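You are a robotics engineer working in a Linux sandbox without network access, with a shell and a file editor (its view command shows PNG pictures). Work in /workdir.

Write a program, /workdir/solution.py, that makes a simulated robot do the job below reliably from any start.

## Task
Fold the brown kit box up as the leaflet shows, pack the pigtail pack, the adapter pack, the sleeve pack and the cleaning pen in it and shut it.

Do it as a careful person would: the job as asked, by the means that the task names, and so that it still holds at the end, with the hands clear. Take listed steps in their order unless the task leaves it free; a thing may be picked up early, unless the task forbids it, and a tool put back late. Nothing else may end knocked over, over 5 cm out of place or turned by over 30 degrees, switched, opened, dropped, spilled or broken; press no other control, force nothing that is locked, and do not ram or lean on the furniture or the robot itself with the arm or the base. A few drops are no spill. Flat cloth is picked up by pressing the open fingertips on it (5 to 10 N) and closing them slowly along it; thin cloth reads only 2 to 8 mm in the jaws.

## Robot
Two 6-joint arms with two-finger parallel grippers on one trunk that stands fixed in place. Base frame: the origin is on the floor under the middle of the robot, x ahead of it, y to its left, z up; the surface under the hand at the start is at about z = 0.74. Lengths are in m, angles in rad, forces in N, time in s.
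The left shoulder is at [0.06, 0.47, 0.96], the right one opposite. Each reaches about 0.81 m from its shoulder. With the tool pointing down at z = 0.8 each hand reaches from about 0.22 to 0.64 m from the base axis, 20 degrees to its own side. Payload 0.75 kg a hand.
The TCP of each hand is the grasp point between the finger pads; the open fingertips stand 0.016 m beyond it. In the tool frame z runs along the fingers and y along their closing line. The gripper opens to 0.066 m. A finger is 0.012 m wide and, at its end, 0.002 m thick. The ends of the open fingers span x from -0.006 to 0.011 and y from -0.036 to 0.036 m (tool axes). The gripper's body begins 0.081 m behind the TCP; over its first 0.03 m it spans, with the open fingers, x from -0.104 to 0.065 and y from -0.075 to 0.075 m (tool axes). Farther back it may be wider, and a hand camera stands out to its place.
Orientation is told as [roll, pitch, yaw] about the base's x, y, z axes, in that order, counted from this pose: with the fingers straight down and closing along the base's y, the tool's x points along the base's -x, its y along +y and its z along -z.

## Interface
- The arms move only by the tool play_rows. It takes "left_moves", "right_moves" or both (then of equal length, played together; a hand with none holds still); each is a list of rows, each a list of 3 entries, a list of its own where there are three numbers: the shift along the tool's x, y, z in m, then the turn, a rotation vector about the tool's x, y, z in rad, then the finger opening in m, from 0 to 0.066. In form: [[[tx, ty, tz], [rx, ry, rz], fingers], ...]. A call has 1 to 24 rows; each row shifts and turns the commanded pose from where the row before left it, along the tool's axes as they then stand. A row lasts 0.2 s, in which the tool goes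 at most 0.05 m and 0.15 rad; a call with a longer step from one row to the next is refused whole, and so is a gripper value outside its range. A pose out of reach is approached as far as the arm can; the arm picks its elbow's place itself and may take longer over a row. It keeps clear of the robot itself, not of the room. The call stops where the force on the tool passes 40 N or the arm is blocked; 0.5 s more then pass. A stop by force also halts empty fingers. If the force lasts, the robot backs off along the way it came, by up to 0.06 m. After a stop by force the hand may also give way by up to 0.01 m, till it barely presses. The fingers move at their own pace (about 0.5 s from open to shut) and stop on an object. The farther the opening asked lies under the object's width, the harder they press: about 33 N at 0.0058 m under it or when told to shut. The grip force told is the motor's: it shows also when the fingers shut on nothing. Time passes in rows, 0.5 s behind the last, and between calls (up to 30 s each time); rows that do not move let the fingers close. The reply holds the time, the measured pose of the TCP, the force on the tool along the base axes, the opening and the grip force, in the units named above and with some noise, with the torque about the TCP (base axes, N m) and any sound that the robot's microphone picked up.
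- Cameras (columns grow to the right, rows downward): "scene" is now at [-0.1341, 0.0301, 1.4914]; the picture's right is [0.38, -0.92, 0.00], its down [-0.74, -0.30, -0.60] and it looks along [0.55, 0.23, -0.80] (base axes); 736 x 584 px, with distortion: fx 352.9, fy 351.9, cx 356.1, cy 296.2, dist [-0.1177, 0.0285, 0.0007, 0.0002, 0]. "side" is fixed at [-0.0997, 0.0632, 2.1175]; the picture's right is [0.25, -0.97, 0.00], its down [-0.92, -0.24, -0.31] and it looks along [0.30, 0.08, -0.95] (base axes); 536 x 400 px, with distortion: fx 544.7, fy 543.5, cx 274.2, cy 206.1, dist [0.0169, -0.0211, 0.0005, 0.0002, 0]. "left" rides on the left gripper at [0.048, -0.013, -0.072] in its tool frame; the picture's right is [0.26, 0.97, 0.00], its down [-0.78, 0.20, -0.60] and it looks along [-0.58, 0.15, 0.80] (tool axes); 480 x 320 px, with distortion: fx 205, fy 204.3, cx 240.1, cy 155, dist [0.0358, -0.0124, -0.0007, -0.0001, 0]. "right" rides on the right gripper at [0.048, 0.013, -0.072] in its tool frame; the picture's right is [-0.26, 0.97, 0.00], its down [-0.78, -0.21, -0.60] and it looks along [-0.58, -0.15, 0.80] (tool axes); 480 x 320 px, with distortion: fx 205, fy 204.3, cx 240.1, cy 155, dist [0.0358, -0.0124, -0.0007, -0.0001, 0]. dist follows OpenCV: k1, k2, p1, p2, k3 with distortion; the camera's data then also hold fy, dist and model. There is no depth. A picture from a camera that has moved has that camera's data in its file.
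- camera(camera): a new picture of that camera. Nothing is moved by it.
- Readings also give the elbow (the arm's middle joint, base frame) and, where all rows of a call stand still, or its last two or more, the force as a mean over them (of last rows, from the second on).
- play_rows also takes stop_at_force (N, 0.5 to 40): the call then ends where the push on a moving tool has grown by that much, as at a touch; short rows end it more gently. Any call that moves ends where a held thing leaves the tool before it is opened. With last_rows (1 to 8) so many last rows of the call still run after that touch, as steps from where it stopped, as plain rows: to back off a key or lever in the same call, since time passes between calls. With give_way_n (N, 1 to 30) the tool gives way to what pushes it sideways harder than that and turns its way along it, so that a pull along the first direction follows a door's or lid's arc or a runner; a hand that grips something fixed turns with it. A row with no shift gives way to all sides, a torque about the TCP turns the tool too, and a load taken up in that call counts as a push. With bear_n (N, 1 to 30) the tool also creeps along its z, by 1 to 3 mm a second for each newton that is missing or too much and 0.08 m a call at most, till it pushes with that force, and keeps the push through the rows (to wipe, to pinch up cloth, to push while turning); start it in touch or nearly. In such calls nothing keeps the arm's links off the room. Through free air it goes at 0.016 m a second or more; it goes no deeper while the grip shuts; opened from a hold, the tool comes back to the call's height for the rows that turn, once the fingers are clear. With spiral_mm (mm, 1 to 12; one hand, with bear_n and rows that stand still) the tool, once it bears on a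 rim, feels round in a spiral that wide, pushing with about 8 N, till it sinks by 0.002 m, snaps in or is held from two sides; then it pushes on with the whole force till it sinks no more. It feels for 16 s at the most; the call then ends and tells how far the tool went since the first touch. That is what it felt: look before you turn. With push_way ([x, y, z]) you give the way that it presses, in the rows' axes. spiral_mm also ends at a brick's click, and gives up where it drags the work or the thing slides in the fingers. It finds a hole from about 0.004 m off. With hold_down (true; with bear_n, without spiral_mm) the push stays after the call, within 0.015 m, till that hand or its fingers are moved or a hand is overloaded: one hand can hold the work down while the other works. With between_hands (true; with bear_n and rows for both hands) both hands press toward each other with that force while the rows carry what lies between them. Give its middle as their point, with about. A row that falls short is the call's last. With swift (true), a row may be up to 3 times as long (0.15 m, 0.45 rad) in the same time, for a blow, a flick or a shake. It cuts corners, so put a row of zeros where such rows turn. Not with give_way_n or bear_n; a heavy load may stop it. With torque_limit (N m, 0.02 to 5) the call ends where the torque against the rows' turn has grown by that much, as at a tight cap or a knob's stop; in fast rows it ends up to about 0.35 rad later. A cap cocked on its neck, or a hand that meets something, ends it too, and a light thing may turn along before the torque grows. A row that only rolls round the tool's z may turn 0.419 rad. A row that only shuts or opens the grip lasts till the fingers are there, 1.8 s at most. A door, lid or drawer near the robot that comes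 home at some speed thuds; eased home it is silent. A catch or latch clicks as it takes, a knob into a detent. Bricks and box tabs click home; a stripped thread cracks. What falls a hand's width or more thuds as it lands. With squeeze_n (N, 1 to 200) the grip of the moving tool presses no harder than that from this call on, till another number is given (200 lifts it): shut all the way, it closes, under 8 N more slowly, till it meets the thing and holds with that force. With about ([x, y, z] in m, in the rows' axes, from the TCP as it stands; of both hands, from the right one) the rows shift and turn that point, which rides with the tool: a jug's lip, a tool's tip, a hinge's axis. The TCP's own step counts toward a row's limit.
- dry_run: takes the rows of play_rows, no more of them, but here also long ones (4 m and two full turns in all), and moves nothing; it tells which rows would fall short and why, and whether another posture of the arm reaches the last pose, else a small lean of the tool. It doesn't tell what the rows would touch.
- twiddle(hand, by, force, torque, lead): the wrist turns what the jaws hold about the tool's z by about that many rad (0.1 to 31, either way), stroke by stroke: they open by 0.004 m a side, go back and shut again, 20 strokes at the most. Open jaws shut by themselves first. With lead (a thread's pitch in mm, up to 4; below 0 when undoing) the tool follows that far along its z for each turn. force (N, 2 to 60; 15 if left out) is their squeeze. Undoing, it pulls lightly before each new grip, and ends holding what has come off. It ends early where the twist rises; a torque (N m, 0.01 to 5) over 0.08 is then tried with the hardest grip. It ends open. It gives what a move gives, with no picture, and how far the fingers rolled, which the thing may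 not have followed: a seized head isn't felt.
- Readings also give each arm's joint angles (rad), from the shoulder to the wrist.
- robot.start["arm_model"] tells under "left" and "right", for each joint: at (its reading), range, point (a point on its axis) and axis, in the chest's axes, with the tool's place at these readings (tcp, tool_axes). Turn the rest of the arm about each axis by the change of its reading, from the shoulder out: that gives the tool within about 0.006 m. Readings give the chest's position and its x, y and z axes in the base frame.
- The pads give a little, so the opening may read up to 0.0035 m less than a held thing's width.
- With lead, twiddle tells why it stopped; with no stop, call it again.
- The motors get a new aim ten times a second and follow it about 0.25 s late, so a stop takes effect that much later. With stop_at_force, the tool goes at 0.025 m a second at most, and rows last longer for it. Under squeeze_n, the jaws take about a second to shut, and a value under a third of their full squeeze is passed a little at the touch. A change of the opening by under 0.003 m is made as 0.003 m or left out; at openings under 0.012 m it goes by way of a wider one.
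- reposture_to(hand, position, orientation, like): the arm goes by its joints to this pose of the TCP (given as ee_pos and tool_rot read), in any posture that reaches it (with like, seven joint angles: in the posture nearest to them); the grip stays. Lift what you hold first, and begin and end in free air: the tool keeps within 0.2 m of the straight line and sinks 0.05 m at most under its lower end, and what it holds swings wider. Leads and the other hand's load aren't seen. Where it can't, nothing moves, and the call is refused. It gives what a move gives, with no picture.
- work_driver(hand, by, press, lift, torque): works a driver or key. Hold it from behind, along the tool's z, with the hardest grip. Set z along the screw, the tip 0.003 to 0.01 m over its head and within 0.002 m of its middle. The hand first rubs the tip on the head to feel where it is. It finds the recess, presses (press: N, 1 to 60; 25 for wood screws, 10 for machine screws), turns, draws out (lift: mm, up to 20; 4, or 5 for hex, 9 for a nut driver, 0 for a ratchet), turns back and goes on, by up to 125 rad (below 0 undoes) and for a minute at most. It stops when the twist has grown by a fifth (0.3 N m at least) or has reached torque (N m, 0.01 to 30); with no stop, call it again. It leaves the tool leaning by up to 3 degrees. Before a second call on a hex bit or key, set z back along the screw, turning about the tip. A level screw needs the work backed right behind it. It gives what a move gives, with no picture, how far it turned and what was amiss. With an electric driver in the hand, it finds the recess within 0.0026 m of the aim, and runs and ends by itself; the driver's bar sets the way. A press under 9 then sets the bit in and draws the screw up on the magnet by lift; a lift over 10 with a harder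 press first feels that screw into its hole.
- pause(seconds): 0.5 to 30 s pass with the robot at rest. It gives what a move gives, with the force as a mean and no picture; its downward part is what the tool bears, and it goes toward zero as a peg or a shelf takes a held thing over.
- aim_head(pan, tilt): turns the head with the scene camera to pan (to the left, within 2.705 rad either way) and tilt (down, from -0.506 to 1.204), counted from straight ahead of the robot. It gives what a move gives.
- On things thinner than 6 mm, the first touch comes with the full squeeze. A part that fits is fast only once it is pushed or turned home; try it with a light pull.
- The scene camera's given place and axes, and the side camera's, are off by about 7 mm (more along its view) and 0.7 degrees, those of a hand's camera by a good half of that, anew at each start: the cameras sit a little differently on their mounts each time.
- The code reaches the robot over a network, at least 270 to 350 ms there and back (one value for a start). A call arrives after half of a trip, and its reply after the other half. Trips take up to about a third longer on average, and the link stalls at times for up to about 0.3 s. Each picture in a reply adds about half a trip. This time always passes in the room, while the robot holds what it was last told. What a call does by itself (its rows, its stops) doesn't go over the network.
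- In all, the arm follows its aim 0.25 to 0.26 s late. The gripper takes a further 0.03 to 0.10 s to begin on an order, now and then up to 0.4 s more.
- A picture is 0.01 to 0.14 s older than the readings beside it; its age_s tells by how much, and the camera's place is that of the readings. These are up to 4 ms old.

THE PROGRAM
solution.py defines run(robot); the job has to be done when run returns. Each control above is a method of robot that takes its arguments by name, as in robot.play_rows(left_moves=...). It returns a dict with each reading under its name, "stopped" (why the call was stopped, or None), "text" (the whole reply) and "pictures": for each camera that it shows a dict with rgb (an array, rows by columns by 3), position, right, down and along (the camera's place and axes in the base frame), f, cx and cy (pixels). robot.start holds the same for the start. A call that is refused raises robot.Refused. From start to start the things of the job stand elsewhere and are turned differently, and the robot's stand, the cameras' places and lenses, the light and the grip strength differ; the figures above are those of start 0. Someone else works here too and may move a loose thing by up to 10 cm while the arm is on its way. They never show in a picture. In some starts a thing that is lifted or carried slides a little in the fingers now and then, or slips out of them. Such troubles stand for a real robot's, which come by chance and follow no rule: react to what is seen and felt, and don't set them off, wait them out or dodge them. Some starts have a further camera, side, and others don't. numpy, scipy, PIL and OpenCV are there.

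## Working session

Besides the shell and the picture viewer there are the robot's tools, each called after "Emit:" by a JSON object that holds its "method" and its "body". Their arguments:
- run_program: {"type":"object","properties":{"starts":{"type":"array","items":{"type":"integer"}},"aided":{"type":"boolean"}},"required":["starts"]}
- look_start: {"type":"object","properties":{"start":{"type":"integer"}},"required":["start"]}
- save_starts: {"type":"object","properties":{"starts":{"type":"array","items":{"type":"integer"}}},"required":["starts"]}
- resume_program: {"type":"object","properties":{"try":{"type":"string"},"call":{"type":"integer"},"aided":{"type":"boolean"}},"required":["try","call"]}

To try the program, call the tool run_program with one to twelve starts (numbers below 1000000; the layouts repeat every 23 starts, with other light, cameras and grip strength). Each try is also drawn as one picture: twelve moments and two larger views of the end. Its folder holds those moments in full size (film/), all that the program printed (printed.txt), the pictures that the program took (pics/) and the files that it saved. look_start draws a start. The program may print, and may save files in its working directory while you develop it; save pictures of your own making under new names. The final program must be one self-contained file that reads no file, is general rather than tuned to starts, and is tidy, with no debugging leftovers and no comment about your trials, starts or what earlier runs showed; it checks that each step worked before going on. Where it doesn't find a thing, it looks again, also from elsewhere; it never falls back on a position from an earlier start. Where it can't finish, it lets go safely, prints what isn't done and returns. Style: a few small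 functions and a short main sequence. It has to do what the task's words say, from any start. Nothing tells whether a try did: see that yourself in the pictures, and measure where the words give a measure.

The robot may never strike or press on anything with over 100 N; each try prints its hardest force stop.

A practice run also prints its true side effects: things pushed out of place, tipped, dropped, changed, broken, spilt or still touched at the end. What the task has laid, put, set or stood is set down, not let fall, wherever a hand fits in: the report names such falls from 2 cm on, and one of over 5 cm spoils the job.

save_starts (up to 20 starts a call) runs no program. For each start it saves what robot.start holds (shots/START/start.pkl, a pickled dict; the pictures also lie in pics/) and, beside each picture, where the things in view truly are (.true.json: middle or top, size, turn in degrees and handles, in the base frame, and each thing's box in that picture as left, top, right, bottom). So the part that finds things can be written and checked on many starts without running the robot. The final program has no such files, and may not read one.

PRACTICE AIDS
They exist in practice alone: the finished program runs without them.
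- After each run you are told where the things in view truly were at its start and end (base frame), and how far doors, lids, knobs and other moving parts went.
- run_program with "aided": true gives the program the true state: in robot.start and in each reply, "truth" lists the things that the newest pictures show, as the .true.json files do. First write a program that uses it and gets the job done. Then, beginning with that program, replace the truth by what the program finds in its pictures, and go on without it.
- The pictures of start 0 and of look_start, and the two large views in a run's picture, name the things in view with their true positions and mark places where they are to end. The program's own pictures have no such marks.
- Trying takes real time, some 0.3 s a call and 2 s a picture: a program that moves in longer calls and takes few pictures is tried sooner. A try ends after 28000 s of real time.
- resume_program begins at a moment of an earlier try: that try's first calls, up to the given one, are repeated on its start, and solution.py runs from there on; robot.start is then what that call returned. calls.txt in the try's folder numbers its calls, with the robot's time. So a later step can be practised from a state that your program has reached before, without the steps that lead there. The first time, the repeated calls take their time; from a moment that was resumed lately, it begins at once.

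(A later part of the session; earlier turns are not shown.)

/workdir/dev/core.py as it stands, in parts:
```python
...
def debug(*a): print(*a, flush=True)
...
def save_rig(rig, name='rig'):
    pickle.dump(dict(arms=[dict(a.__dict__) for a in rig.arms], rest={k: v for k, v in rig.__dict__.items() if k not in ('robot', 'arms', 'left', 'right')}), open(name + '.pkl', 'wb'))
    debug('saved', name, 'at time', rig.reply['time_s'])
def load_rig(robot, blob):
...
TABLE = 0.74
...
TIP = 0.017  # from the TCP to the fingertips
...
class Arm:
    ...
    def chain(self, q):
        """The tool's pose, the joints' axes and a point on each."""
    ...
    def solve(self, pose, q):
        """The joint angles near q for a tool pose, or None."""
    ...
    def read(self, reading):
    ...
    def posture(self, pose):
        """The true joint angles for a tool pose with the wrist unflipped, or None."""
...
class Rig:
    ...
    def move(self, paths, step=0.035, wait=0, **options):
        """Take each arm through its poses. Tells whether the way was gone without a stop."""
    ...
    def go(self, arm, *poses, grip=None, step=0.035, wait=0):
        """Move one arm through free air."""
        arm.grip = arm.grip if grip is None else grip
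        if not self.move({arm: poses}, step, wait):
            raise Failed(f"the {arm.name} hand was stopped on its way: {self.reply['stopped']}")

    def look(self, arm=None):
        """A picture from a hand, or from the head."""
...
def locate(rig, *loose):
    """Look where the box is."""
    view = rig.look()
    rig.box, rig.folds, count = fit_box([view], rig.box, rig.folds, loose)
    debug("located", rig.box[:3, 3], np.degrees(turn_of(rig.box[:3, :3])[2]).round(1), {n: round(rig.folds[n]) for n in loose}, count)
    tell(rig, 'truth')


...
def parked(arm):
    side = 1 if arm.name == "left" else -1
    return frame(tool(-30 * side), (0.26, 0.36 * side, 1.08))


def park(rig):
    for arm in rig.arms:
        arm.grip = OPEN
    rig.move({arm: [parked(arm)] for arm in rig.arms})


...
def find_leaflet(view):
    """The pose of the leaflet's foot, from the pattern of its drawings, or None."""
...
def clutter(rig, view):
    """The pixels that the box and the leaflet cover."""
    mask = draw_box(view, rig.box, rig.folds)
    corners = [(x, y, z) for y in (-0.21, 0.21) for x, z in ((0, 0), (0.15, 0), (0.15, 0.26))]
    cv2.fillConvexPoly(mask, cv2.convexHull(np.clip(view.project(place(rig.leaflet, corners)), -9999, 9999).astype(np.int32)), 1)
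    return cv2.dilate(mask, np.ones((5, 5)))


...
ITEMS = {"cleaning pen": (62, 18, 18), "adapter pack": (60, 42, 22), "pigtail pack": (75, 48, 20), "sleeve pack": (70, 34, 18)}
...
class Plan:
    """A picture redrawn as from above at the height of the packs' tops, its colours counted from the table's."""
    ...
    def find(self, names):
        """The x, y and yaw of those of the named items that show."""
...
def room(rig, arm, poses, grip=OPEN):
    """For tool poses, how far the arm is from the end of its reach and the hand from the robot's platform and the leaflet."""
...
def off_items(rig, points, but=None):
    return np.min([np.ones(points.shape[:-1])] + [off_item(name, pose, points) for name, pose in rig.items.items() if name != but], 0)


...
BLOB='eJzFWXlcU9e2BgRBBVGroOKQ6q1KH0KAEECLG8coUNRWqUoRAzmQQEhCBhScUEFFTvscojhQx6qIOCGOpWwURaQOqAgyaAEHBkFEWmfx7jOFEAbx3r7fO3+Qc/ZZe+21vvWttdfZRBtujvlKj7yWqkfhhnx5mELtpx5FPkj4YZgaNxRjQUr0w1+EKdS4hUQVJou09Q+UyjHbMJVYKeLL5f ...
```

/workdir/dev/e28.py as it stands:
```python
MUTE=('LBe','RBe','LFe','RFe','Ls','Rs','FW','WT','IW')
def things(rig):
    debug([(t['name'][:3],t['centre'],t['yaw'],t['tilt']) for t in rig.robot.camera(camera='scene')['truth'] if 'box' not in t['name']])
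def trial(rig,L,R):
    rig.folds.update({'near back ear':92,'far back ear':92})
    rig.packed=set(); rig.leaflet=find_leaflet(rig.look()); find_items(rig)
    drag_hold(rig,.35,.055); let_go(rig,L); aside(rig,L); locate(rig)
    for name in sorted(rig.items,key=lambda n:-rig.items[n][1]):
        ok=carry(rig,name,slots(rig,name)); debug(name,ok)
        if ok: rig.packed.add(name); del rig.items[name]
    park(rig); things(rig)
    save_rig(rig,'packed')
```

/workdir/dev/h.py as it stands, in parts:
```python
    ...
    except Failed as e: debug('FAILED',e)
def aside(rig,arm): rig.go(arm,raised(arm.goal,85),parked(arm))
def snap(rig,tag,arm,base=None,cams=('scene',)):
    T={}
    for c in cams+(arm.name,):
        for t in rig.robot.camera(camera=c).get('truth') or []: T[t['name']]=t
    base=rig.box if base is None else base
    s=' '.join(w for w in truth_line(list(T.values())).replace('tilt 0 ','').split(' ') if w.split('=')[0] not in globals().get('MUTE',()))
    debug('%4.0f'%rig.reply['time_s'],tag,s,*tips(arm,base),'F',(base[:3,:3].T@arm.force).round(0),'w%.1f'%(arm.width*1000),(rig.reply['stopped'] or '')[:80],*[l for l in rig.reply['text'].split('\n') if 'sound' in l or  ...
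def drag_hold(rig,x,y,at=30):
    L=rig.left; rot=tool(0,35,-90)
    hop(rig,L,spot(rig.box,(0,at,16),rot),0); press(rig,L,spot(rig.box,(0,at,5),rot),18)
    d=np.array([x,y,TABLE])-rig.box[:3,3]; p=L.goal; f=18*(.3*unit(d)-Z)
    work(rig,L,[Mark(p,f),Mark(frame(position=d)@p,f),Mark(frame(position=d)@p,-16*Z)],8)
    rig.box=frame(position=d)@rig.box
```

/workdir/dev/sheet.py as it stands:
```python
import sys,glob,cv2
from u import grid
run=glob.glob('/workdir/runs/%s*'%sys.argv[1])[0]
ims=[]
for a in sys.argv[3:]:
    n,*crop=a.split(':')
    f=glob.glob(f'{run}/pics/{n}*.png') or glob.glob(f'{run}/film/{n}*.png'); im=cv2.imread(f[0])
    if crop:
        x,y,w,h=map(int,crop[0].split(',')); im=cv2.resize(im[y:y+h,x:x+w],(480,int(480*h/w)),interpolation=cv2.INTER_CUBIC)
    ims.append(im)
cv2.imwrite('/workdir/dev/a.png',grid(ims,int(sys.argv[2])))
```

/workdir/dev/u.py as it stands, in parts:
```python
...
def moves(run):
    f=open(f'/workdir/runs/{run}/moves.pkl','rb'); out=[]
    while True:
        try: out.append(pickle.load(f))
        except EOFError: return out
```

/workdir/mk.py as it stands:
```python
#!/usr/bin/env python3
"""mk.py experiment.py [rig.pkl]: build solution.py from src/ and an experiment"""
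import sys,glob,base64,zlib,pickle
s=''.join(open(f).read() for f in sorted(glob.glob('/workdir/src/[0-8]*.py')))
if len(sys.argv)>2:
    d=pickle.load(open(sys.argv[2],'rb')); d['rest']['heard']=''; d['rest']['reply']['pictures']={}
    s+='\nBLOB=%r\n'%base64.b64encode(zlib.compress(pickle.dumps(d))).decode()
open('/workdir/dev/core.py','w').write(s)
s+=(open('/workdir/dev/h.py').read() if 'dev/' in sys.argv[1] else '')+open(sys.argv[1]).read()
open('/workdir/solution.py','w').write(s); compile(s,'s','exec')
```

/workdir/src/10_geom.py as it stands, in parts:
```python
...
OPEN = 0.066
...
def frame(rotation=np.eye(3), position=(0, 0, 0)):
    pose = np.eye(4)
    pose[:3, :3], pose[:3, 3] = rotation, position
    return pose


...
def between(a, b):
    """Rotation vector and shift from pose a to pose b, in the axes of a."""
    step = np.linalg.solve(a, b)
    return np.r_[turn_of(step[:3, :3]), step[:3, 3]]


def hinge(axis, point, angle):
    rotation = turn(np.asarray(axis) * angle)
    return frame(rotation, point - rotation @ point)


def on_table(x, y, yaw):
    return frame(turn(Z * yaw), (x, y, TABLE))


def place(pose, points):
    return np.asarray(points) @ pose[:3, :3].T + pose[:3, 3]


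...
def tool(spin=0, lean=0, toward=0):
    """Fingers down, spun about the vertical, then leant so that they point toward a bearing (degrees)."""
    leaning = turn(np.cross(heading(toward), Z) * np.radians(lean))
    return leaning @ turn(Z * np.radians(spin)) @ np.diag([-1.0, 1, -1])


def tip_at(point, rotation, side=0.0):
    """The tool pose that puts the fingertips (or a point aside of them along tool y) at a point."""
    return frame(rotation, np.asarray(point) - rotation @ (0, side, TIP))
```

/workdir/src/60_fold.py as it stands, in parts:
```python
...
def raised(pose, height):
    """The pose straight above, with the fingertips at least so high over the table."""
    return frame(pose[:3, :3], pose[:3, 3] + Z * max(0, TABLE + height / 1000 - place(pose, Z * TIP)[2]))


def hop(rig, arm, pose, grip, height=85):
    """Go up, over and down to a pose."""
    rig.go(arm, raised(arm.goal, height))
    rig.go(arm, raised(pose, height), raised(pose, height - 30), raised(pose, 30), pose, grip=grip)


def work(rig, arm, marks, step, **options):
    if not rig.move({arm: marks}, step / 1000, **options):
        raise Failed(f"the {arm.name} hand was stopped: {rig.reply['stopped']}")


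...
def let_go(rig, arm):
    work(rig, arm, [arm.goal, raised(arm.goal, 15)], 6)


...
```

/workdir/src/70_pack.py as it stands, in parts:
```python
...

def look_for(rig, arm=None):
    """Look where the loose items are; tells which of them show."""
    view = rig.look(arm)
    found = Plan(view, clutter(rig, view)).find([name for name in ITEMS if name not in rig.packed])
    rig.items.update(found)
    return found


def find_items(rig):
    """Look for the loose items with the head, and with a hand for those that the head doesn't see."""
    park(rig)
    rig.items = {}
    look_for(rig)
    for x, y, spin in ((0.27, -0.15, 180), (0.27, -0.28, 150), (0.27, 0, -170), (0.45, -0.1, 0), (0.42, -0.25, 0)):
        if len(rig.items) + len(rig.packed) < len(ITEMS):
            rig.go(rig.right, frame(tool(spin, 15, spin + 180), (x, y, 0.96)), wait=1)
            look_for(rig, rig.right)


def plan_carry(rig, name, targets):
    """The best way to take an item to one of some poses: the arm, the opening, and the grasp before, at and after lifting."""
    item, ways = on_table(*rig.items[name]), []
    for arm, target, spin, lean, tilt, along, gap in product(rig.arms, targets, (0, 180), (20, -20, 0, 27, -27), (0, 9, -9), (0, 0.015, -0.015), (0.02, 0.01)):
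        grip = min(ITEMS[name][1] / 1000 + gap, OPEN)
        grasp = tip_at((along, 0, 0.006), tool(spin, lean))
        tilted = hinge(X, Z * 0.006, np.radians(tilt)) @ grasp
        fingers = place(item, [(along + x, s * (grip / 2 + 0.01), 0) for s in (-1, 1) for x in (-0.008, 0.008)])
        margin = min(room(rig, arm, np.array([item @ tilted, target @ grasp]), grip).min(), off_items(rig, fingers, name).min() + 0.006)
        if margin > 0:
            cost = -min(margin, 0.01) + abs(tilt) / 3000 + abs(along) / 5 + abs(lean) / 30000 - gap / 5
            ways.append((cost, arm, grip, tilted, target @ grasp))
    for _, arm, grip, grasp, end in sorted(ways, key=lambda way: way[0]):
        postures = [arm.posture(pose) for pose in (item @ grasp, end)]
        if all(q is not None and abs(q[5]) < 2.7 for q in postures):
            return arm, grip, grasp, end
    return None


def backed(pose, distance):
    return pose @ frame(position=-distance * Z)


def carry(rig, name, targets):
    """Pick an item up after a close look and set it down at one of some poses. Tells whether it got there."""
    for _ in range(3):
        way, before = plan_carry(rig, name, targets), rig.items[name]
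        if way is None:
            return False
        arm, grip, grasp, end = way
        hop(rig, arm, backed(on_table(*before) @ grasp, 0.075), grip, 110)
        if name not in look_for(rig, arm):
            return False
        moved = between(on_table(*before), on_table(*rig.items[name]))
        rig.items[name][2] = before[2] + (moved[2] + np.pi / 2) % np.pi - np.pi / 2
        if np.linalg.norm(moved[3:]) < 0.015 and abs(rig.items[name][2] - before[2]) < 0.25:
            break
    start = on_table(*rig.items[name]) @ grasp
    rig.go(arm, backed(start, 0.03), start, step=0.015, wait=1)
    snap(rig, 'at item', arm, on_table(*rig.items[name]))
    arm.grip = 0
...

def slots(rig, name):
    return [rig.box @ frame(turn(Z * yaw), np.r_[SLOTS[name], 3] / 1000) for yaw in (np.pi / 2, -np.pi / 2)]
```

View /workdir/dev/layouts.png

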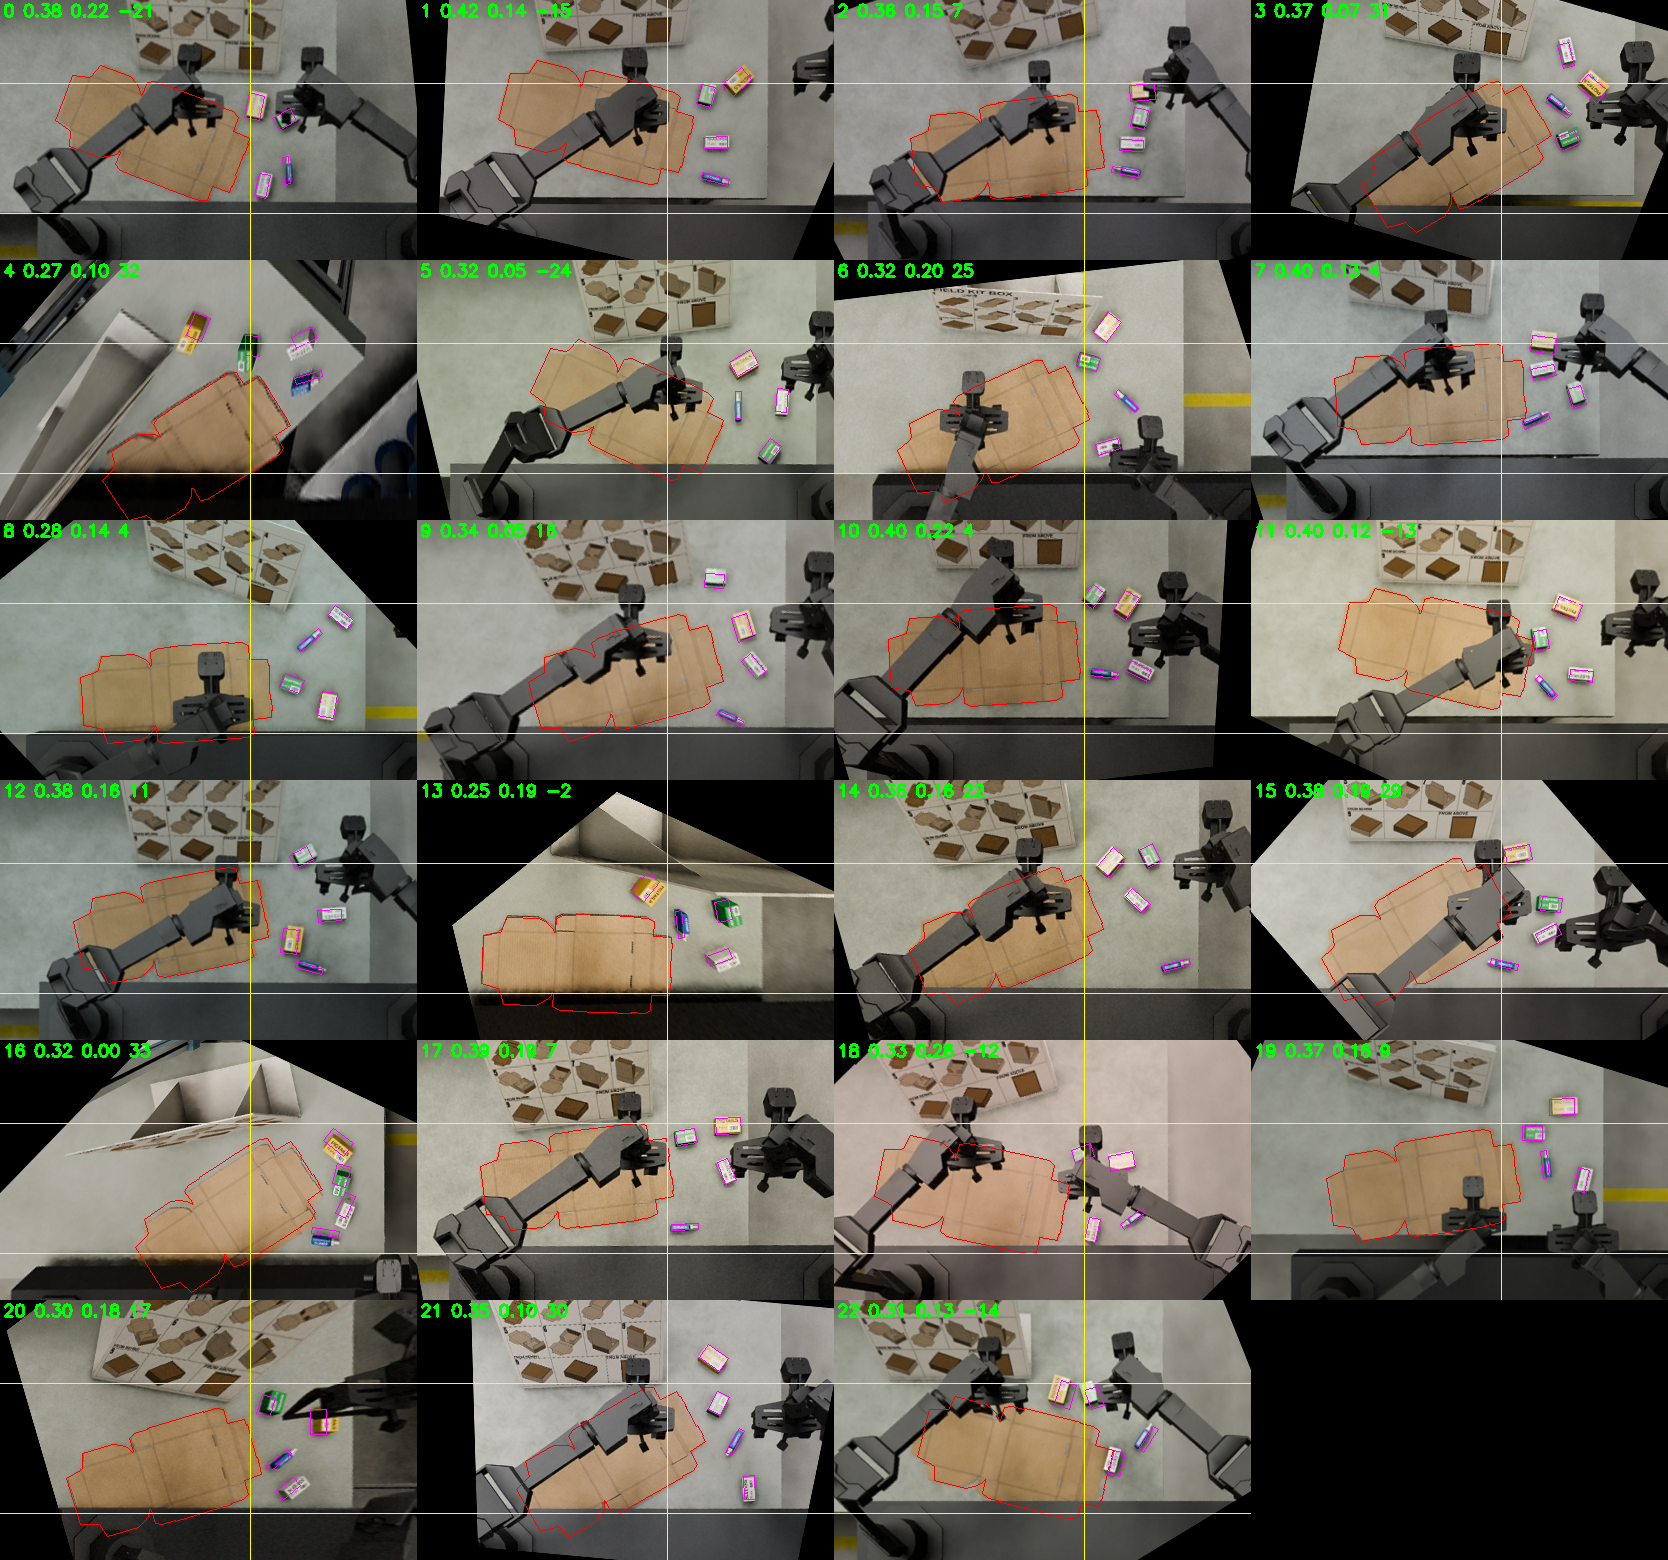

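```bash
cd /workdir && python3 - <<'EOF'
s=open('src/70_pack.py').read()
a=s.index('def look_for'); b=s.index('def find_items')
s=s[:a]+'''def look_for(rig, arm=None, only=None):
    """Look where the loose items are, or one of them; tells which of them show."""
    view = rig.look(arm)
    found = Plan(view, clutter(rig, view)).find([name for name in ITEMS if name not in rig.packed])
    found = {name: pose for name, pose in found.items() if only in (None, name)}
    rig.items.update(found)
    return found


'''+s[b:]
a=s.index('def plan_carry'); b=s.index('def slots')
s=s[:a]+'''def plan_carry(rig, name, targets):
    """The best way to take an item to one of some poses: the arm, the opening, the grasp on the item and the pose at the end."""
    item, ways = on_table(*rig.items[name]), []
    for arm, target, spin, lean, tilt, along, gap in product(rig.arms, targets, (0, 180), (20, -20, 0, 27, -27), (0, 9, -9), (0, 0.015, -0.015), (0.02, 0.01)):
        grip = min(ITEMS[name][1] / 1000 + gap, OPEN)
        grasp = tip_at((along, 0, 0.006), tool(spin, lean))
        tilted = hinge(X, Z * 0.006, np.radians(tilt)) @ grasp
        fingers = place(item, [(along + x, s * (grip / 2 + 0.01), 0) for s in (-1, 1) for x in (-0.008, 0.008)])
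        margin = min(room(rig, arm, np.array([item @ tilted, target @ grasp]), grip).min(), off_items(rig, fingers, name).min() + 0.006)
        if margin > 0:
            cost = -min(margin, 0.01) + abs(tilt) / 3000 + abs(along) / 5 + abs(lean) / 30000 - gap / 5 + 0.002 * (arm is rig.left)
            ways.append((cost, arm, grip, tilted, target @ grasp))
    for _, arm, grip, grasp, end in sorted(ways, key=lambda way: way[0]):
        postures = [arm.posture(pose) for pose in (item @ grasp, end)]
        if all(q is not None and abs(q[5]) < 2.7 for q in postures):
            return arm, grip, grasp, end
    return None


def backed(pose, distance):
    return pose @ frame(position=-distance * Z)


def holds(arm, name):
    return -0.006 < arm.width - ITEMS[name][1] / 1000 < 0.004


def release(rig, arm, grip):
    arm.grip = min(grip, OPEN)
    rig.move({arm: [arm.goal]}, wait=2, squeeze_n=200)
    rig.go(arm, backed(arm.goal, 0.025), raised(backed(arm.goal, 0.025), 90), step=0.02)


def pick(rig, name, targets):
    """Grip an item after a close look; gives the arm and the pose in which it sets the item on a target, or None."""
    for _ in range(3):
        way, before = plan_carry(rig, name, targets), rig.items[name]
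        if way is None:
            return None
        arm, grip, grasp, end = way
        aside(rig, other(rig, arm))
        hop(rig, arm, backed(on_table(*before) @ grasp, 0.075), grip, 110)
        if not look_for(rig, arm, name):
            return None
        moved = between(on_table(*before), on_table(*rig.items[name]))
        rig.items[name][2] = before[2] + (moved[2] + np.pi / 2) % np.pi - np.pi / 2
        if np.linalg.norm(moved[3:]) < 0.015 and abs(rig.items[name][2] - before[2]) < 0.25:
            start = on_table(*rig.items[name]) @ grasp
            if rig.move({arm: [backed(start, 0.03), start]}, 0.015, wait=1):
                snap(rig, 'at item', arm, on_table(*rig.items[name]))
                arm.grip = 0
                rig.move({arm: [start]}, wait=5, squeeze_n=12)
                snap(rig, 'gripped', arm, on_table(*rig.items[name]))
                if holds(arm, name):
                    return arm, end
            return release(rig, arm, grip)


def carry(rig, name, targets):
    """Pick an item up and set it down at one of some poses. Tells whether it got there."""
    picked = pick(rig, name, targets)
    if picked is None:
        return False
    (arm, end), start = picked, picked[0].goal
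    done = rig.move({arm: [raised(start, 75), raised(end, 75)]}, 0.025) and holds(arm, name)
    if not done and holds(arm, name):
        rig.move({arm: [raised(start, 75), raised(start, 25), start]}, 0.012, wait=1)
    done = done and rig.move({arm: [raised(end, 25), end]}, 0.012, wait=1) and holds(arm, name)
    snap(rig, 'put', arm)
    release(rig, arm, ITEMS[name][1] / 1000 + 0.008)
    return done


'''+s[b:]
open('src/70_pack.py','w').write(s)
s=open('src/60_fold.py').read()
s=s.replace('''def work(rig''','''def aside(rig, arm):
    """Take a hand out of the way."""
    if np.linalg.norm(between(arm.goal, parked(arm))) > 0.05:
        rig.go(arm, raised(arm.goal, 85), parked(arm))


def other(rig, arm):
    return rig.left if arm is rig.right else rig.right


def work(rig''',1)
open('src/60_fold.py','w').write(s)
s=open('dev/h.py').read()
s=s.replace("def aside(rig,arm): rig.go(arm,raised(arm.goal,85),parked(arm))\n","")
s+='''def things(rig):
    inv=np.linalg.inv(rig.box)
    debug([(t['name'][:3],(1000*place(inv,t['centre'])).round().tolist(),t['yaw'],t['tilt']) for t in rig.robot.camera(camera='scene')['truth'] if 'box' not in t['name']])
'''
open('dev/h.py','w').write(s)
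open('dev/e28.py','w').write('''MUTE=('LBe','RBe','LFe','RFe','Ls','Rs','FW','WT','IW')
def trial(rig,L,R):
    rig.folds.update({'near back ear':92,'far back ear':92})
    rig.packed=set(); rig.leaflet=find_leaflet(rig.look()); find_items(rig)
    drag_hold(rig,.35,.055); let_go(rig,L); aside(rig,L); locate(rig)
    for _ in range(8):
        if not rig.items: break
        name=max(rig.items,key=lambda n:rig.items[n][1])
        ok=carry(rig,name,slots(rig,name)); debug(name,ok)
        if ok: rig.packed.add(name); del rig.items[name]
        else: find_items(rig)
    park(rig); things(rig); locate(rig)
    save_rig(rig,'packed')
''')
EOF
./mk.py dev/e28.py dev/tray7.pkl
```

```text
(no output)
```

Emit:
{"method": "resume_program", "body": {"try": "058_start7", "call": 261, "aided": true}}

```text
start 7: the program ran to its end; ended at 638 s after 92 calls; force stops 0; side effects: none; picture: runs/060_start7/film.png
truly, at the start (base frame, m): brown kit box middle [0.398, 0.134, 0.741], turned 4.0 degrees; pigtail pack middle [0.546, -0.128, 0.75], turned 83.0 degrees; brown kit box inside top [0.398, 0.136, 0.743], turned 4.0 degrees; adapter pack middle [0.391, -0.226, 0.751], turned 18.0 degrees; sleeve pack middle [0.463, -0.126, 0.749], turned 102.0 degrees; cleaning pen middle [0.318, -0.105, 0.749], turned -67.0 degrees; brown kit box left side middle [0.28, 0.125, 0.741], turned to 0.0 degrees (shut 90.0, open 0.0); brown kit box inner wall middle [0.411, -0.043, 0.741], turned to -0.0 degrees (shut 90.0, open 0.0); brown kit box left back ear middle [0.271, 0.242, 0.741], turned to 0.0 degrees (shut 90.0, open 0.0); brown kit box back wall middle [0.389, 0.252, 0.741], turned to -0.0 degrees (shut 90.0, open 0.0); brown kit box left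 front ear middle [0.289, 0.008, 0.741], turned to -0.0 degrees (shut 90.0, open 0.0); brown kit box wall top middle [0.409, -0.013, 0.741], turned to -0.0 degrees (shut 90.0, open 0.0); brown kit box front wall middle [0.407, 0.016, 0.741], turned to -0.0 degrees (shut 90.0, open 0.0); brown kit box right side middle [0.515, 0.143, 0.741], turned to 0.0 degrees (shut 90.0, open 0.0); brown kit box right back ear middle [0.506, 0.261, 0.741], turned to 0.0 degrees (shut 90.0, open 0.0); brown kit box left lid wing middle [0.272, 0.36, 0.741], turned to 0.0 degrees (shut 90.0, open 0.0)
truly, at the end (base frame, m): brown kit box middle [0.344, 0.15, 0.742], turned 3.0 degrees; pigtail pack middle [0.311, 0.017, 0.75], turned 93.0 degrees; brown kit box inside top [0.344, 0.152, 0.743], turned 3.0 degrees; adapter pack middle [0.31, 0.097, 0.754], turned 95.0 degrees; sleeve pack middle [0.384, 0.023, 0.749], turned -86.0 degrees; cleaning pen middle [0.36, 0.113, 0.752], turned 83.0 degrees; brown kit box left back ear middle [0.278, 0.234, 0.768], turned to 91.7 degrees (shut 90.0, open 0.0); brown kit box left lid wing middle [0.225, 0.379, 0.742], turned to 0.0 degrees (shut 90.0, open 0.0); brown kit box lid middle [0.333, 0.381, 0.741], turned to 0.0 degrees (shut 90.0, open 0.0); brown kit box back wall middle [0.338, 0.268, 0.742], turned to -0.1 degrees (shut 90.0, open 0.0); brown kit box right back ear middle [0.402, 0.24, 0.768], turned to 91.4 degrees (shut 90.0, open 0.0); brown kit box lid flap middle [0.327, 0.489, 0.742], turned to 0.1 degrees (shut 90.0, open 0.0); brown kit box left side middle [0.253, 0.145, 0.768], turned to 89.6 degrees (shut 90.0, open 0.0); brown kit box right lid wing middle [0.44, 0.39, 0.742], turned to 0.0 degrees (shut 90.0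, open 0.0); brown kit box right side middle [0.436, 0.154, 0.768], turned to 89.7 degrees (shut 90.0, open 0.0); brown kit box wall top middle [0.348, 0.061, 0.794], turned to 93.2 degrees (shut 90.0, open 0.0)
truly, parts that move: brown kit box left side turns from 90 (shut) to 0 (open) degrees: 0 at the start, 0 to 89.7 on the way, 89.6 at the end; brown kit box inner wall turns from 90 (shut) to 0 (open) degrees: -0 at the start, -0 to 86.1 on the way, 86 at the end; brown kit box left back ear turns from 90 (shut) to 0 (open) degrees: 0 at the start, 0 to 92 on the way, 91.7 at the end; brown kit box back wall turns from 90 (shut) to 0 (open) degrees: -0 at the start, -0.2 to -0 on the way, -0.1 at the end; brown kit box left front ear turns from 90 (shut) to 0 (open) degrees: -0 at the start, -0 to 89.6 on the way, 89.6 at the end; brown kit box wall top turns from 90 (shut) to 0 (open) degrees: -0 at the start, -0 to 93.4 on the way, 93.2 at the end; brown kit box front wall turns from 90 (shut) to 0 (open) degrees: -0 at the start, -0 to 89.5 on the way, 89.5 at the end; brown kit box right side turns from 90 (shut) to 0 (open) degrees: 0 at the start, 0 to 89.7 on the way, 89.7 at the end
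 -0.124, -1.152])), 'ada': (np.float64(0.64), array([ 0.4  , -0.224,  0.334])), 'pig': (np.float64(0.54), array([ 0.555, -0.127, -1.691])), 'sle': (np.float64(0.6), array([ 0.47 , -0.125, -1.361]))}
items {'cle': (np.float64(0.88), array([ 0.36 , -0.121, -1.152])), 'ada': (np.float64(0.43), array([ 0.4  , -0.232,  0.314])), 'pig': (np.float64(0.4), array([ 0.555, -0.122, -1.531])), 'sle': (np.float64(0.53), array([ 0.47 , -0.127, -1.321]))}
 530 at item box [0.349, 0.062, 0.741] yaw 0.0 | [  1.1 -17.9   7.2] [ 1.1 20.1  7. ] F [-1.  1.  2.] w38.0 
 534 gripped box [0.349, 0.062, 0.741] yaw 0.0 | [ 2.5 -8.3  4.5] [2.4 9.1 4.4] F [ 1. -0.  2.] w17.4 
 544 put box [0.339, 0.152, 0.741] yaw 5.0 | [21.  38.9 29.3] [ 3.6 38.6 28.9] F [-4. -3. 15.] w17.4 
cleaning pen True
items {'ada': (np.float64(0.35), array([ 0.404, -0.222, -1.481])), 'pig': (np.float64(0.5), array([ 0.556, -0.124,  1.461])), 'sle': (np.float64(0.63), array([ 0.47 , -0.124, -1.361]))}
 561 at item box [0.342, 0.133, 0.742] yaw 4.0 | [ -1.5 -24.8   7. ] [-1.4 29.5  7. ] F [-1.  2.  2.] w54.3 
 565 gripped box [0.342, 0.133, 0.742] yaw 4.0 | [  0.7 -15.7   2.6] [ 0.8 17.3  2.4] F [-0. -1.  3.] w33.0 
 576 put box [0.343, 0.155, 0.741] yaw 5.0 | [ 58.1 -25.9  16.9] [ 25.1 -26.1  16.6] F [-3. -2.  8.] w33.0 
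sleeve pack True
items {'ada': (np.float64(0.24), array([ 0.397, -0.231,  0.484])), 'pig': (np.float64(0.66), array([ 0.552, -0.128,  1.441]))}
 592 at item box [0.343, 0.155, 0.741] yaw 5.0 | [ -1.5 -33.2   7.1] [-1.8 32.6  6.9] F [ 6. -7.  2.] w65.8 
 595 gripped box [0.343, 0.155, 0.741] yaw 5.0 | [ -3.5 -22.    7.1] [-3.3 24.8  7.2] F [ 2. -2.  3.] w46.8 
 603 put box [0.344, 0.176, 0.741] yaw 4.0 | [-59.3 -24.5  13. ] [-12.5 -24.3  13.2] F [1. 2. 5.] w46.8 
pigtail pack True
items {'ada': (np.float64(0.52), array([ 0.398, -0.225,  0.334]))}
 616 at item box [0.344, 0.176, 0.741] yaw 4.0 | [  2.3 -30.8   6.9] [ 2.  31.1  6.9] F [-5. -2.  4.] w61.9 
 620 gripped box [0.344, 0.176, 0.741] yaw 4.0 | [  4.4 -20.4   7.3] [ 4.4 20.4  7.3] F [-4. -1.  3.] w40.8 
 628 put box [0.344, 0.155, 0.741] yaw 3.0 | [-17.   45.6  20.8] [-57.8  45.2  20.4] F [ -4. -10.  13.] w40.8 
adapter pack True
[('pig', [-39.0, -44.0, 10.0], 93.0, 0), ('ada', [-42.0, 36.0, 14.0], 95.0, 0), ('sle', [34.0, -36.0, 9.0], -86.0, 0), ('cle', [8.0, 54.0, 12.0], 83.0, 0)]
located [0.3467 0.071  0.74  ] -2.2 {} 44
  636 truth box [0.344, 0.15, 0.742] yaw 3.0 tilt 0 | LBe=92 RBe=91 Ls=90 Rs=90 WT=93 
saved packed at time 635.9
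```

```bash
cd /workdir && cat runs/060_start7/printed.txt | cut -c1-250; ls runs/060_start7/pics | head -60; sed -n 260,400p runs/060_start7/calls.txt | cut -c1-150 | head -60
```

```text
leaflet [ 0.65  0.24 -0.12] 11.0
items {'cle': (np.float64(0.68), array([ 0.315, -0.094, -1.192])), 'ada': (np.float64(0.65), array([ 0.4  , -0.224,  0.334])), 'pig': (np.float64(0.55), array([ 0.555, -0.128, -1.671])), 'sle': (np.float64(0.59), array([ 0.47 , -0.125, -1.361]))}
located [0.3511 0.0597 0.74  ] -1.2 {} 273
  495 truth box [0.348, 0.06, 0.742] yaw -1.0 tilt 0 | LBe=92 RBe=92 Ls=90 
items {'cle': (np.float64(0.87), array([ 0.319, -0.092, -1.112])), 'ada': (np.float64(0.29), array([ 0.389, -0.224, -1.261])), 'pig': (np.float64(0.37), array([ 0.496, -0.12 ,  0.265])), 'sle': (np.float64(0.44), array([ 0.469, -0.124, -1.361]))}
 506 at item box [0.348, 0.06, 0.741] yaw -1.0 | [  1.2 -17.7   6.9] [ 1.3 20.3  6.9] F [-1.  1.  2.] w38.0 
 510 gripped box [0.348, 0.06, 0.742] yaw -1.0 | [2.7 0.8 4.7] [2.7 0.8 4.7] F [ 2. -2.  1.] w0.0 
cleaning pen False
items {'cle': (np.float64(0.65), array([ 0.356, -0.124, -1.152])), 'ada': (np.float64(0.64), array([ 0.4  , -0.224,  0.334])), 'pig': (np.float64(0.54), array([ 0.555, -0.127, -1.691])), 'sle': (np.float64(0.6), array([ 0.47 , -0.125, -1.361]))}
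items {'cle': (np.float64(0.88), array([ 0.36 , -0.121, -1.152])), 'ada': (np.float64(0.43), array([ 0.4  , -0.232,  0.314])), 'pig': (np.float64(0.4), array([ 0.555, -0.122, -1.531])), 'sle': (np.float64(0.53), array([ 0.47 , -0.127, -1.321]))}
 530 at item box [0.349, 0.062, 0.741] yaw 0.0 | [  1.1 -17.9   7.2] [ 1.1 20.1  7. ] F [-1.  1.  2.] w38.0 
 534 gripped box [0.349, 0.062, 0.741] yaw 0.0 | [ 2.5 -8.3  4.5] [2.4 9.1 4.4] F [ 1. -0.  2.] w17.4 
 544 put box [0.339, 0.152, 0.741] yaw 5.0 | [21.  38.9 29.3] [ 3.6 38.6 28.9] F [-4. -3. 15.] w17.4 
cleaning pen True
items {'ada': (np.float64(0.35), array([ 0.404, -0.222, -1.481])), 'pig': (np.float64(0.5), array([ 0.556, -0.124,  1.461])), 'sle': (np.float64(0.63), array([ 0.47 , -0.124, -1.361]))}
 561 at item box [0.342, 0.133, 0.742] yaw 4.0 | [ -1.5 -24.8   7. ] [-1.4 29.5  7. ] F [-1.  2.  2.] w54.3 
 565 gripped box [0.342, 0.133, 0.742] yaw 4.0 | [  0.7 -15.7   2.6] [ 0.8 17.3  2.4] F [-0. -1.  3.] w33.0 
 576 put box [0.343, 0.155, 0.741] yaw 5.0 | [ 58.1 -25.9  16.9] [ 25.1 -26.1  16.6] F [-3. -2.  8.] w33.0 
sleeve pack True
items {'ada': (np.float64(0.24), array([ 0.397, -0.231,  0.484])), 'pig': (np.float64(0.66), array([ 0.552, -0.128,  1.441]))}
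 592 at item box [0.343, 0.155, 0.741] yaw 5.0 | [ -1.5 -33.2   7.1] [-1.8 32.6  6.9] F [ 6. -7.  2.] w65.8 
 595 gripped box [0.343, 0.155, 0.741] yaw 5.0 | [ -3.5 -22.    7.1] [-3.3 24.8  7.2] F [ 2. -2.  3.] w46.8 
 603 put box [0.344, 0.176, 0.741] yaw 4.0 | [-59.3 -24.5  13. ] [-12.5 -24.3  13.2] F [1. 2. 5.] w46.8 
pigtail pack True
items {'ada': (np.float64(0.52), array([ 0.398, -0.225,  0.334]))}
 616 at item box [0.344, 0.176, 0.741] yaw 4.0 | [  2.3 -30.8   6.9] [ 2.  31.1  6.9] F [-5. -2.  4.] w61.9 
 620 gripped box [0.344, 0.176, 0.741] yaw 4.0 | [  4.4 -20.4   7.3] [ 4.4 20.4  7.3] F [-4. -1.  3.] w40.8 
 628 put box [0.344, 0.155, 0.741] yaw 3.0 | [-17.   45.6  20.8] [-57.8  45.2  20.4] F [ -4. -10.  13.] w40.8 
adapter pack True
[('pig', [-39.0, -44.0, 10.0], 93.0, 0), ('ada', [-42.0, 36.0, 14.0], 95.0, 0), ('sle', [34.0, -36.0, 9.0], -86.0, 0), ('cle', [8.0, 54.0, 12.0], 83.0, 0)]
located [0.3467 0.071  0.74  ] -2.2 {} 44
  636 truth box [0.344, 0.15, 0.742] yaw 3.0 tilt 0 | LBe=92 RBe=91 Ls=90 Rs=90 WT=93 
saved packed at time 635.9
316_scene.json
316_scene.png
318_scene.json
318_scene.png
325_scene.json
325_scene.png
326_scene.json
326_scene.png
329_right.json
329_right.png
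331_scene.json
331_scene.png
332_right.json
332_right.png
334_scene.json
334_scene.png
335_right.json
335_right.png
339_scene.json
339_scene.png
342_right.json
342_right.png
344_scene.json
344_scene.png
345_right.json
345_right.png
347_scene.json
347_scene.png
348_right.json
348_right.png
352_scene.json
352_scene.png
353_right.json
353_right.png
359_right.json
359_right.png
361_scene.json
361_scene.png
362_right.json
362_right.png
364_scene.json
364_scene.png
365_right.json
365_right.png
369_scene.json
369_scene.png
370_right.json
370_right.png
376_right.json
376_right.png
378_scene.json
378_scene.png
379_right.json
379_right.png
381_scene.json
381_scene.png
382_right.json
382_right.png
385_scene.json
385_scene.png
260 470.5 s camera
261 474.6 s play_rows
262 474.9 s camera
263 477.2 s play_rows
264 477.5 s camera
265 479.9 s play_rows
266 483.4 s play_rows
267 486.0 s play_rows
268 489.2 s play_rows
269 491.7 s play_rows
270 495.1 s play_rows
271 495.4 s camera
272 496.1 s camera
273 497.5 s play_rows
274 501.7 s play_rows
275 502.0 s camera
276 505.8 s play_rows
277 506.1 s camera
278 506.6 s camera
279 510.4 s play_rows
280 510.7 s camera
281 511.2 s camera
282 513.0 s play_rows
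283 515.0 s play_rows
284 518.6 s play_rows
285 518.9 s camera
286 521.4 s play_rows
287 525.6 s play_rows
288 525.9 s camera
289 529.8 s play_rows
290 530.1 s camera
291 530.6 s camera
292 533.9 s play_rows
293 534.3 s camera
294 534.8 s camera
295 540.6 s play_rows
296 541.8 s play_rows
297 544.2 s play_rows
298 544.5 s camera
299 544.9 s camera
300 546.9 s play_rows
301 548.7 s play_rows
302 549.9 s play_rows
303 555.6 s play_rows
304 557.0 s play_rows
305 557.4 s camera
306 560.7 s play_rows
307 561.2 s camera
308 561.7 s camera
309 564.9 s play_rows
310 565.2 s camera
311 565.7 s camera
312 571.7 s play_rows
313 573.1 s play_rows
314 575.5 s play_rows
315 575.8 s camera
316 576.4 s camera
317 578.1 s play_rows
318 580.0 s play_rows
319 581.1 s play_rows
```

View /workdir/runs/060_start7/film.png

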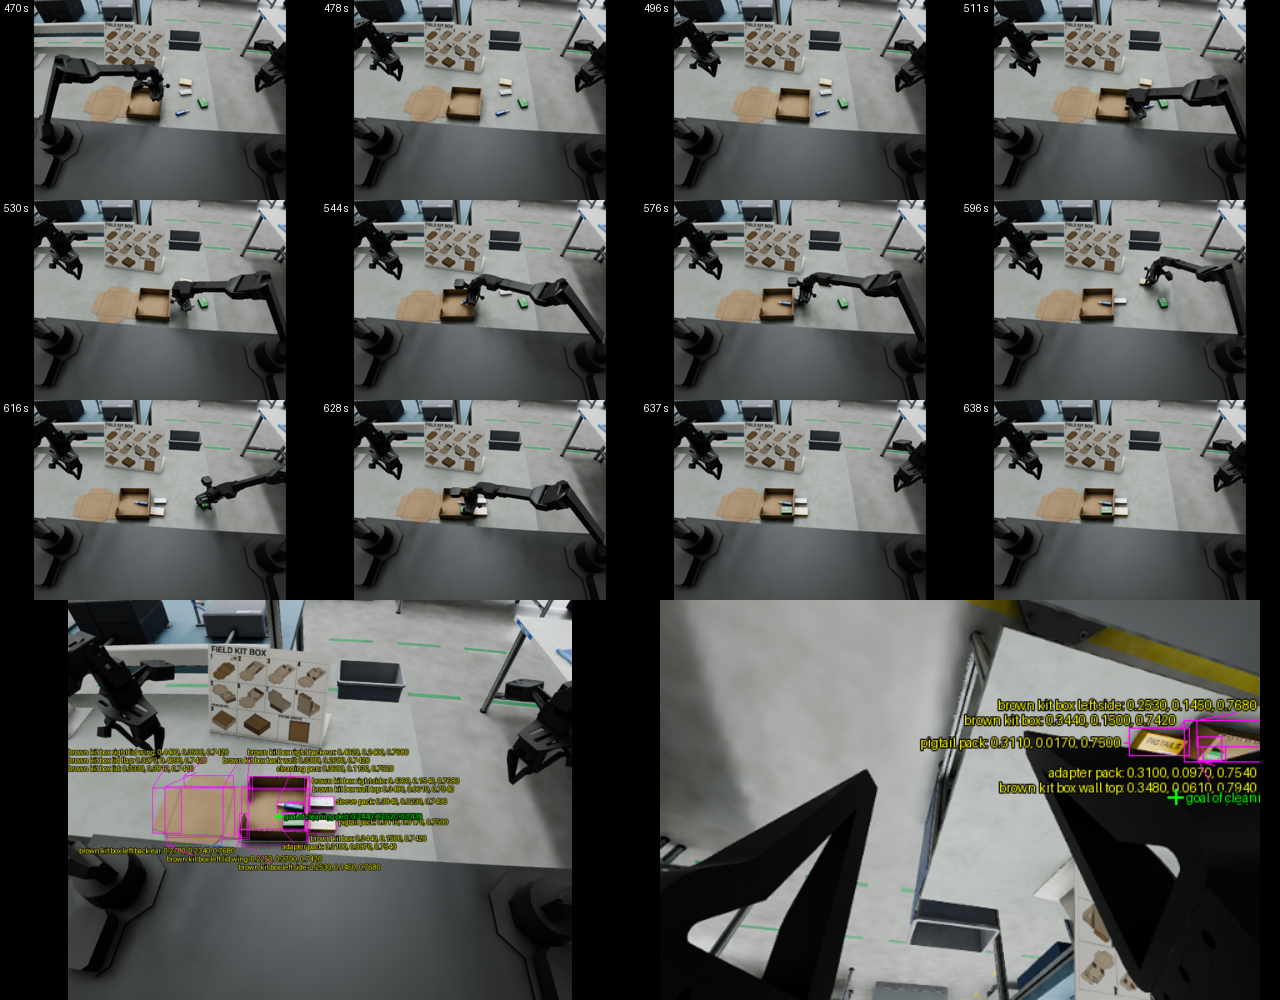

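```bash
cd /workdir && python3 dev/sheet.py 060 3 347:250,250,240,160 348 352:250,250,240,160 353 369:250,250,240,160 370 && python3 - <<'EOF'
import pickle,sys
sys.path.insert(0,'dev')
from core import *
f=open('runs/060_start7/moves.pkl','rb')
while True:
    try: m=pickle.load(f)
    except EOFError: break
    if 528<m['t']<580:
        a=m['arms']['right']; p=a['pose']
        print(m['t'],m['n'],(1000*place(np.linalg.solve(m['box'],p),Z*TIP)).round(1),p[:3,2].round(2),p[:3,0].round(2),a['force'],m['stopped'],a['q'].round(2))
EOF
```

```text
529.8 {'right_moves': 7} [  14.5 -181.     7.1] [ 0.14 -0.32 -0.94] [-0.38  0.86 -0.35] [0.3 1.1 2.1] None [ 0.97  0.8   1.4  -0.26  1.22  2.23]
533.9 {'right_moves': 6} [  14.4 -182.5    4.5] [ 0.14 -0.32 -0.94] [-0.38  0.86 -0.35] [-0.1 -0.8  2. ] None [ 0.97  0.8   1.41 -0.27  1.2   2.23]
540.6 {'right_moves': 24} [12.9 20.1 73.1] [ 0.02  0.31 -0.95] [-0.14 -0.94 -0.31] [-5.9 -8.3  1.3] None [ 0.99  0.94  0.86  0.23  1.12 -0.55]
541.8 {'right_moves': 1} [12.8 29.  75. ] [ 0.01  0.34 -0.94] [-0.02 -0.94 -0.34] [-2.9 -5.   1.1] None [ 0.99  0.96  0.83  0.25  1.11 -0.68]
544.2 {'right_moves': 8} [12.3 38.8 29.1] [ 0.02  0.37 -0.93] [ 0.   -0.93 -0.37] [-3.9 -3.1 15.4] None [ 0.99  1.03  0.85  0.28  0.98 -0.73]
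546.9 {'right_moves': 3} [ 8.9 32.3 12.3] [ 0.01  0.34 -0.94] [-0.   -0.94 -0.34] [0.5 2.3 4.4] None [ 0.99  1.05  0.86  0.27  0.98 -0.72]
548.7 {'right_moves': 5} [13.8 19.1 92.3] [ 0.01  0.34 -0.94] [-0.02 -0.94 -0.34] [ 1.4  1.7 -4.4] None [ 0.98  0.89  0.89  0.25  1.11 -0.69]
549.9 {'right_moves': 1} [ 14.   18.9 112.4] [ 0.02  0.34 -0.94] [-0.02 -0.94 -0.34] [ 1.6  2.2 -5. ] None [ 0.98  0.87  0.87  0.25  1.16 -0.68]
555.6 {'right_moves': 24} [ 117.9 -156.   111.8] [ 0.07 -0.33 -0.94] [-0.2   0.92 -0.34] [ -9.5 -11.1  -0.5] None [ 0.82  1.07  0.49 -0.23  1.84  2.1 ]
557.0 {'right_moves': 3} [ 118.4 -156.4   76.4] [ 0.07 -0.34 -0.94] [-0.19  0.92 -0.35] [2.8 2.4 1.8] None [ 0.82  1.09  0.56 -0.22  1.75  2.13]
560.7 {'right_moves': 6} [ 124.5 -179.8    7. ] [ 0.07 -0.34 -0.94] [-0.19  0.92 -0.34] [2.  1.3 2.1] None [ 0.79  1.09  0.79 -0.23  1.51  2.16]
564.9 {'right_moves': 6} [ 123.5 -182.2    2.5] [ 0.07 -0.34 -0.94] [-0.2   0.92 -0.35] [-0.6  0.   2.9] None [ 0.79  1.1   0.8  -0.24  1.51  2.16]
571.7 {'right_moves': 24} [ 49.9 -45.5  70.9] [ 0.01  0.26 -0.97] [-0.35 -0.9  -0.25] [ 9.7 10.6 -3.9] None [ 0.87  0.83  1.07  0.23  1.08 -0.46]
573.1 {'right_moves': 3} [ 40.2 -29.8  75.9] [ 0.01  0.33 -0.94] [-0.02 -0.94 -0.33] [ 7.5 11.2 -3.2] None [ 0.89  0.81  1.11  0.3   1.01 -0.83]
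575.5 {'right_moves': 8} [ 41.6 -26.   16.7] [ 0.01  0.35 -0.94] [-0.01 -0.94 -0.35] [-2.9 -1.9  8.2] None [ 0.89  0.91  1.13  0.34  0.87 -0.89]
578.1 {'right_moves': 3} [ 39.9 -28.6   9.5] [ 0.01  0.34 -0.94] [-0.02 -0.94 -0.34] [-0.7 -0.7  2.1] None [ 0.89  0.92  1.14  0.34  0.87 -0.88]
```

View /workdir/dev/a.png

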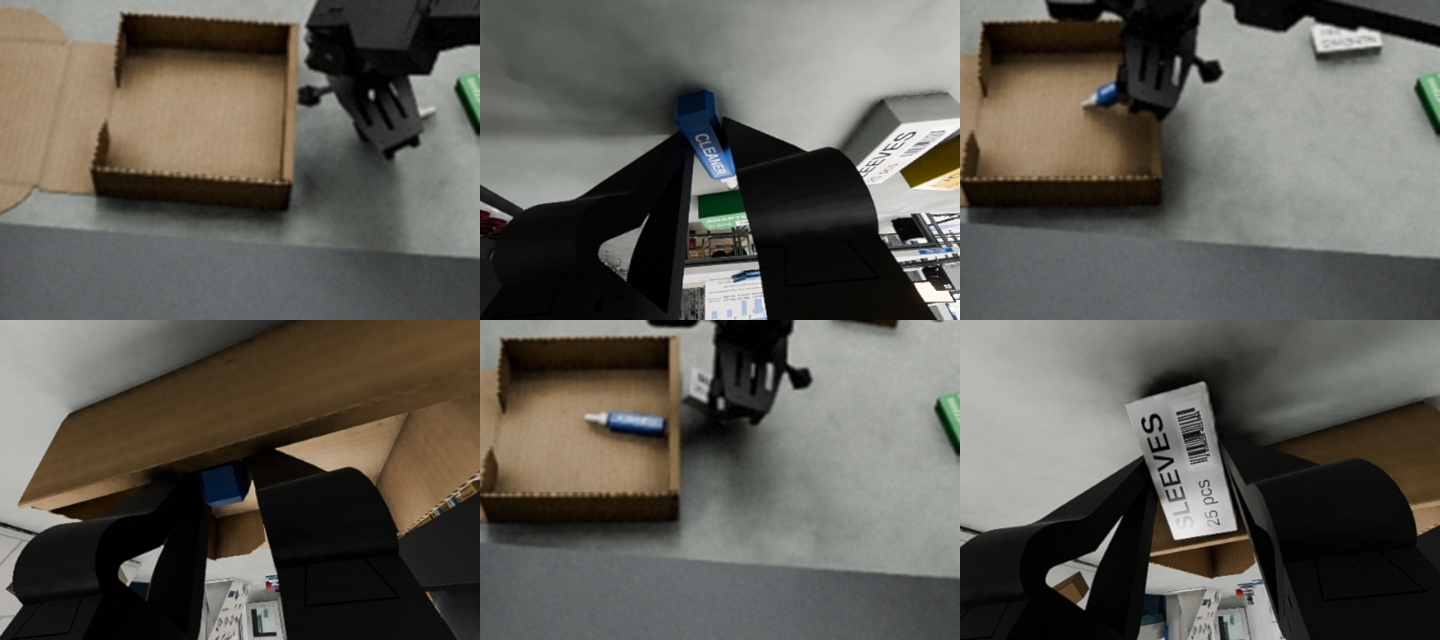

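```bash
cd /workdir && python3 - <<'EOF'
import pickle,sys
sys.path.insert(0,'dev')
from core import *
rig=load_rig(None,BLOB); R=rig.right
q0=np.array([0.97,0.72,1.39,-0.24,1.3,2.23]); q1=np.array([0.99,0.96,0.83,0.25,1.11,-0.68])
for q in np.linspace(q0,q1,9):
    p=R.chain(q+R.offset)[0]; print((1000*(place(p,Z*TIP)-(0.351,0.06,TABLE))).round(), p[:3,2].round(2))
EOF
```

```text
[   7. -180.   48.] [ 0.13 -0.31 -0.94]
[   8. -152.   45.] [ 0.11 -0.24 -0.97]
[   9. -125.   45.] [ 0.09 -0.16 -0.98]
[ 10. -98.  45.] [ 0.08 -0.08 -0.99]
[ 11. -72.  48.] [ 0.06  0.01 -1.  ]
[ 11. -45.  52.] [ 0.05  0.09 -0.99]
[ 12. -20.  57.] [ 0.03  0.17 -0.98]
[12.  5. 64.] [ 0.02  0.26 -0.97]
[12. 29. 73.] [ 0.01  0.34 -0.94]
```

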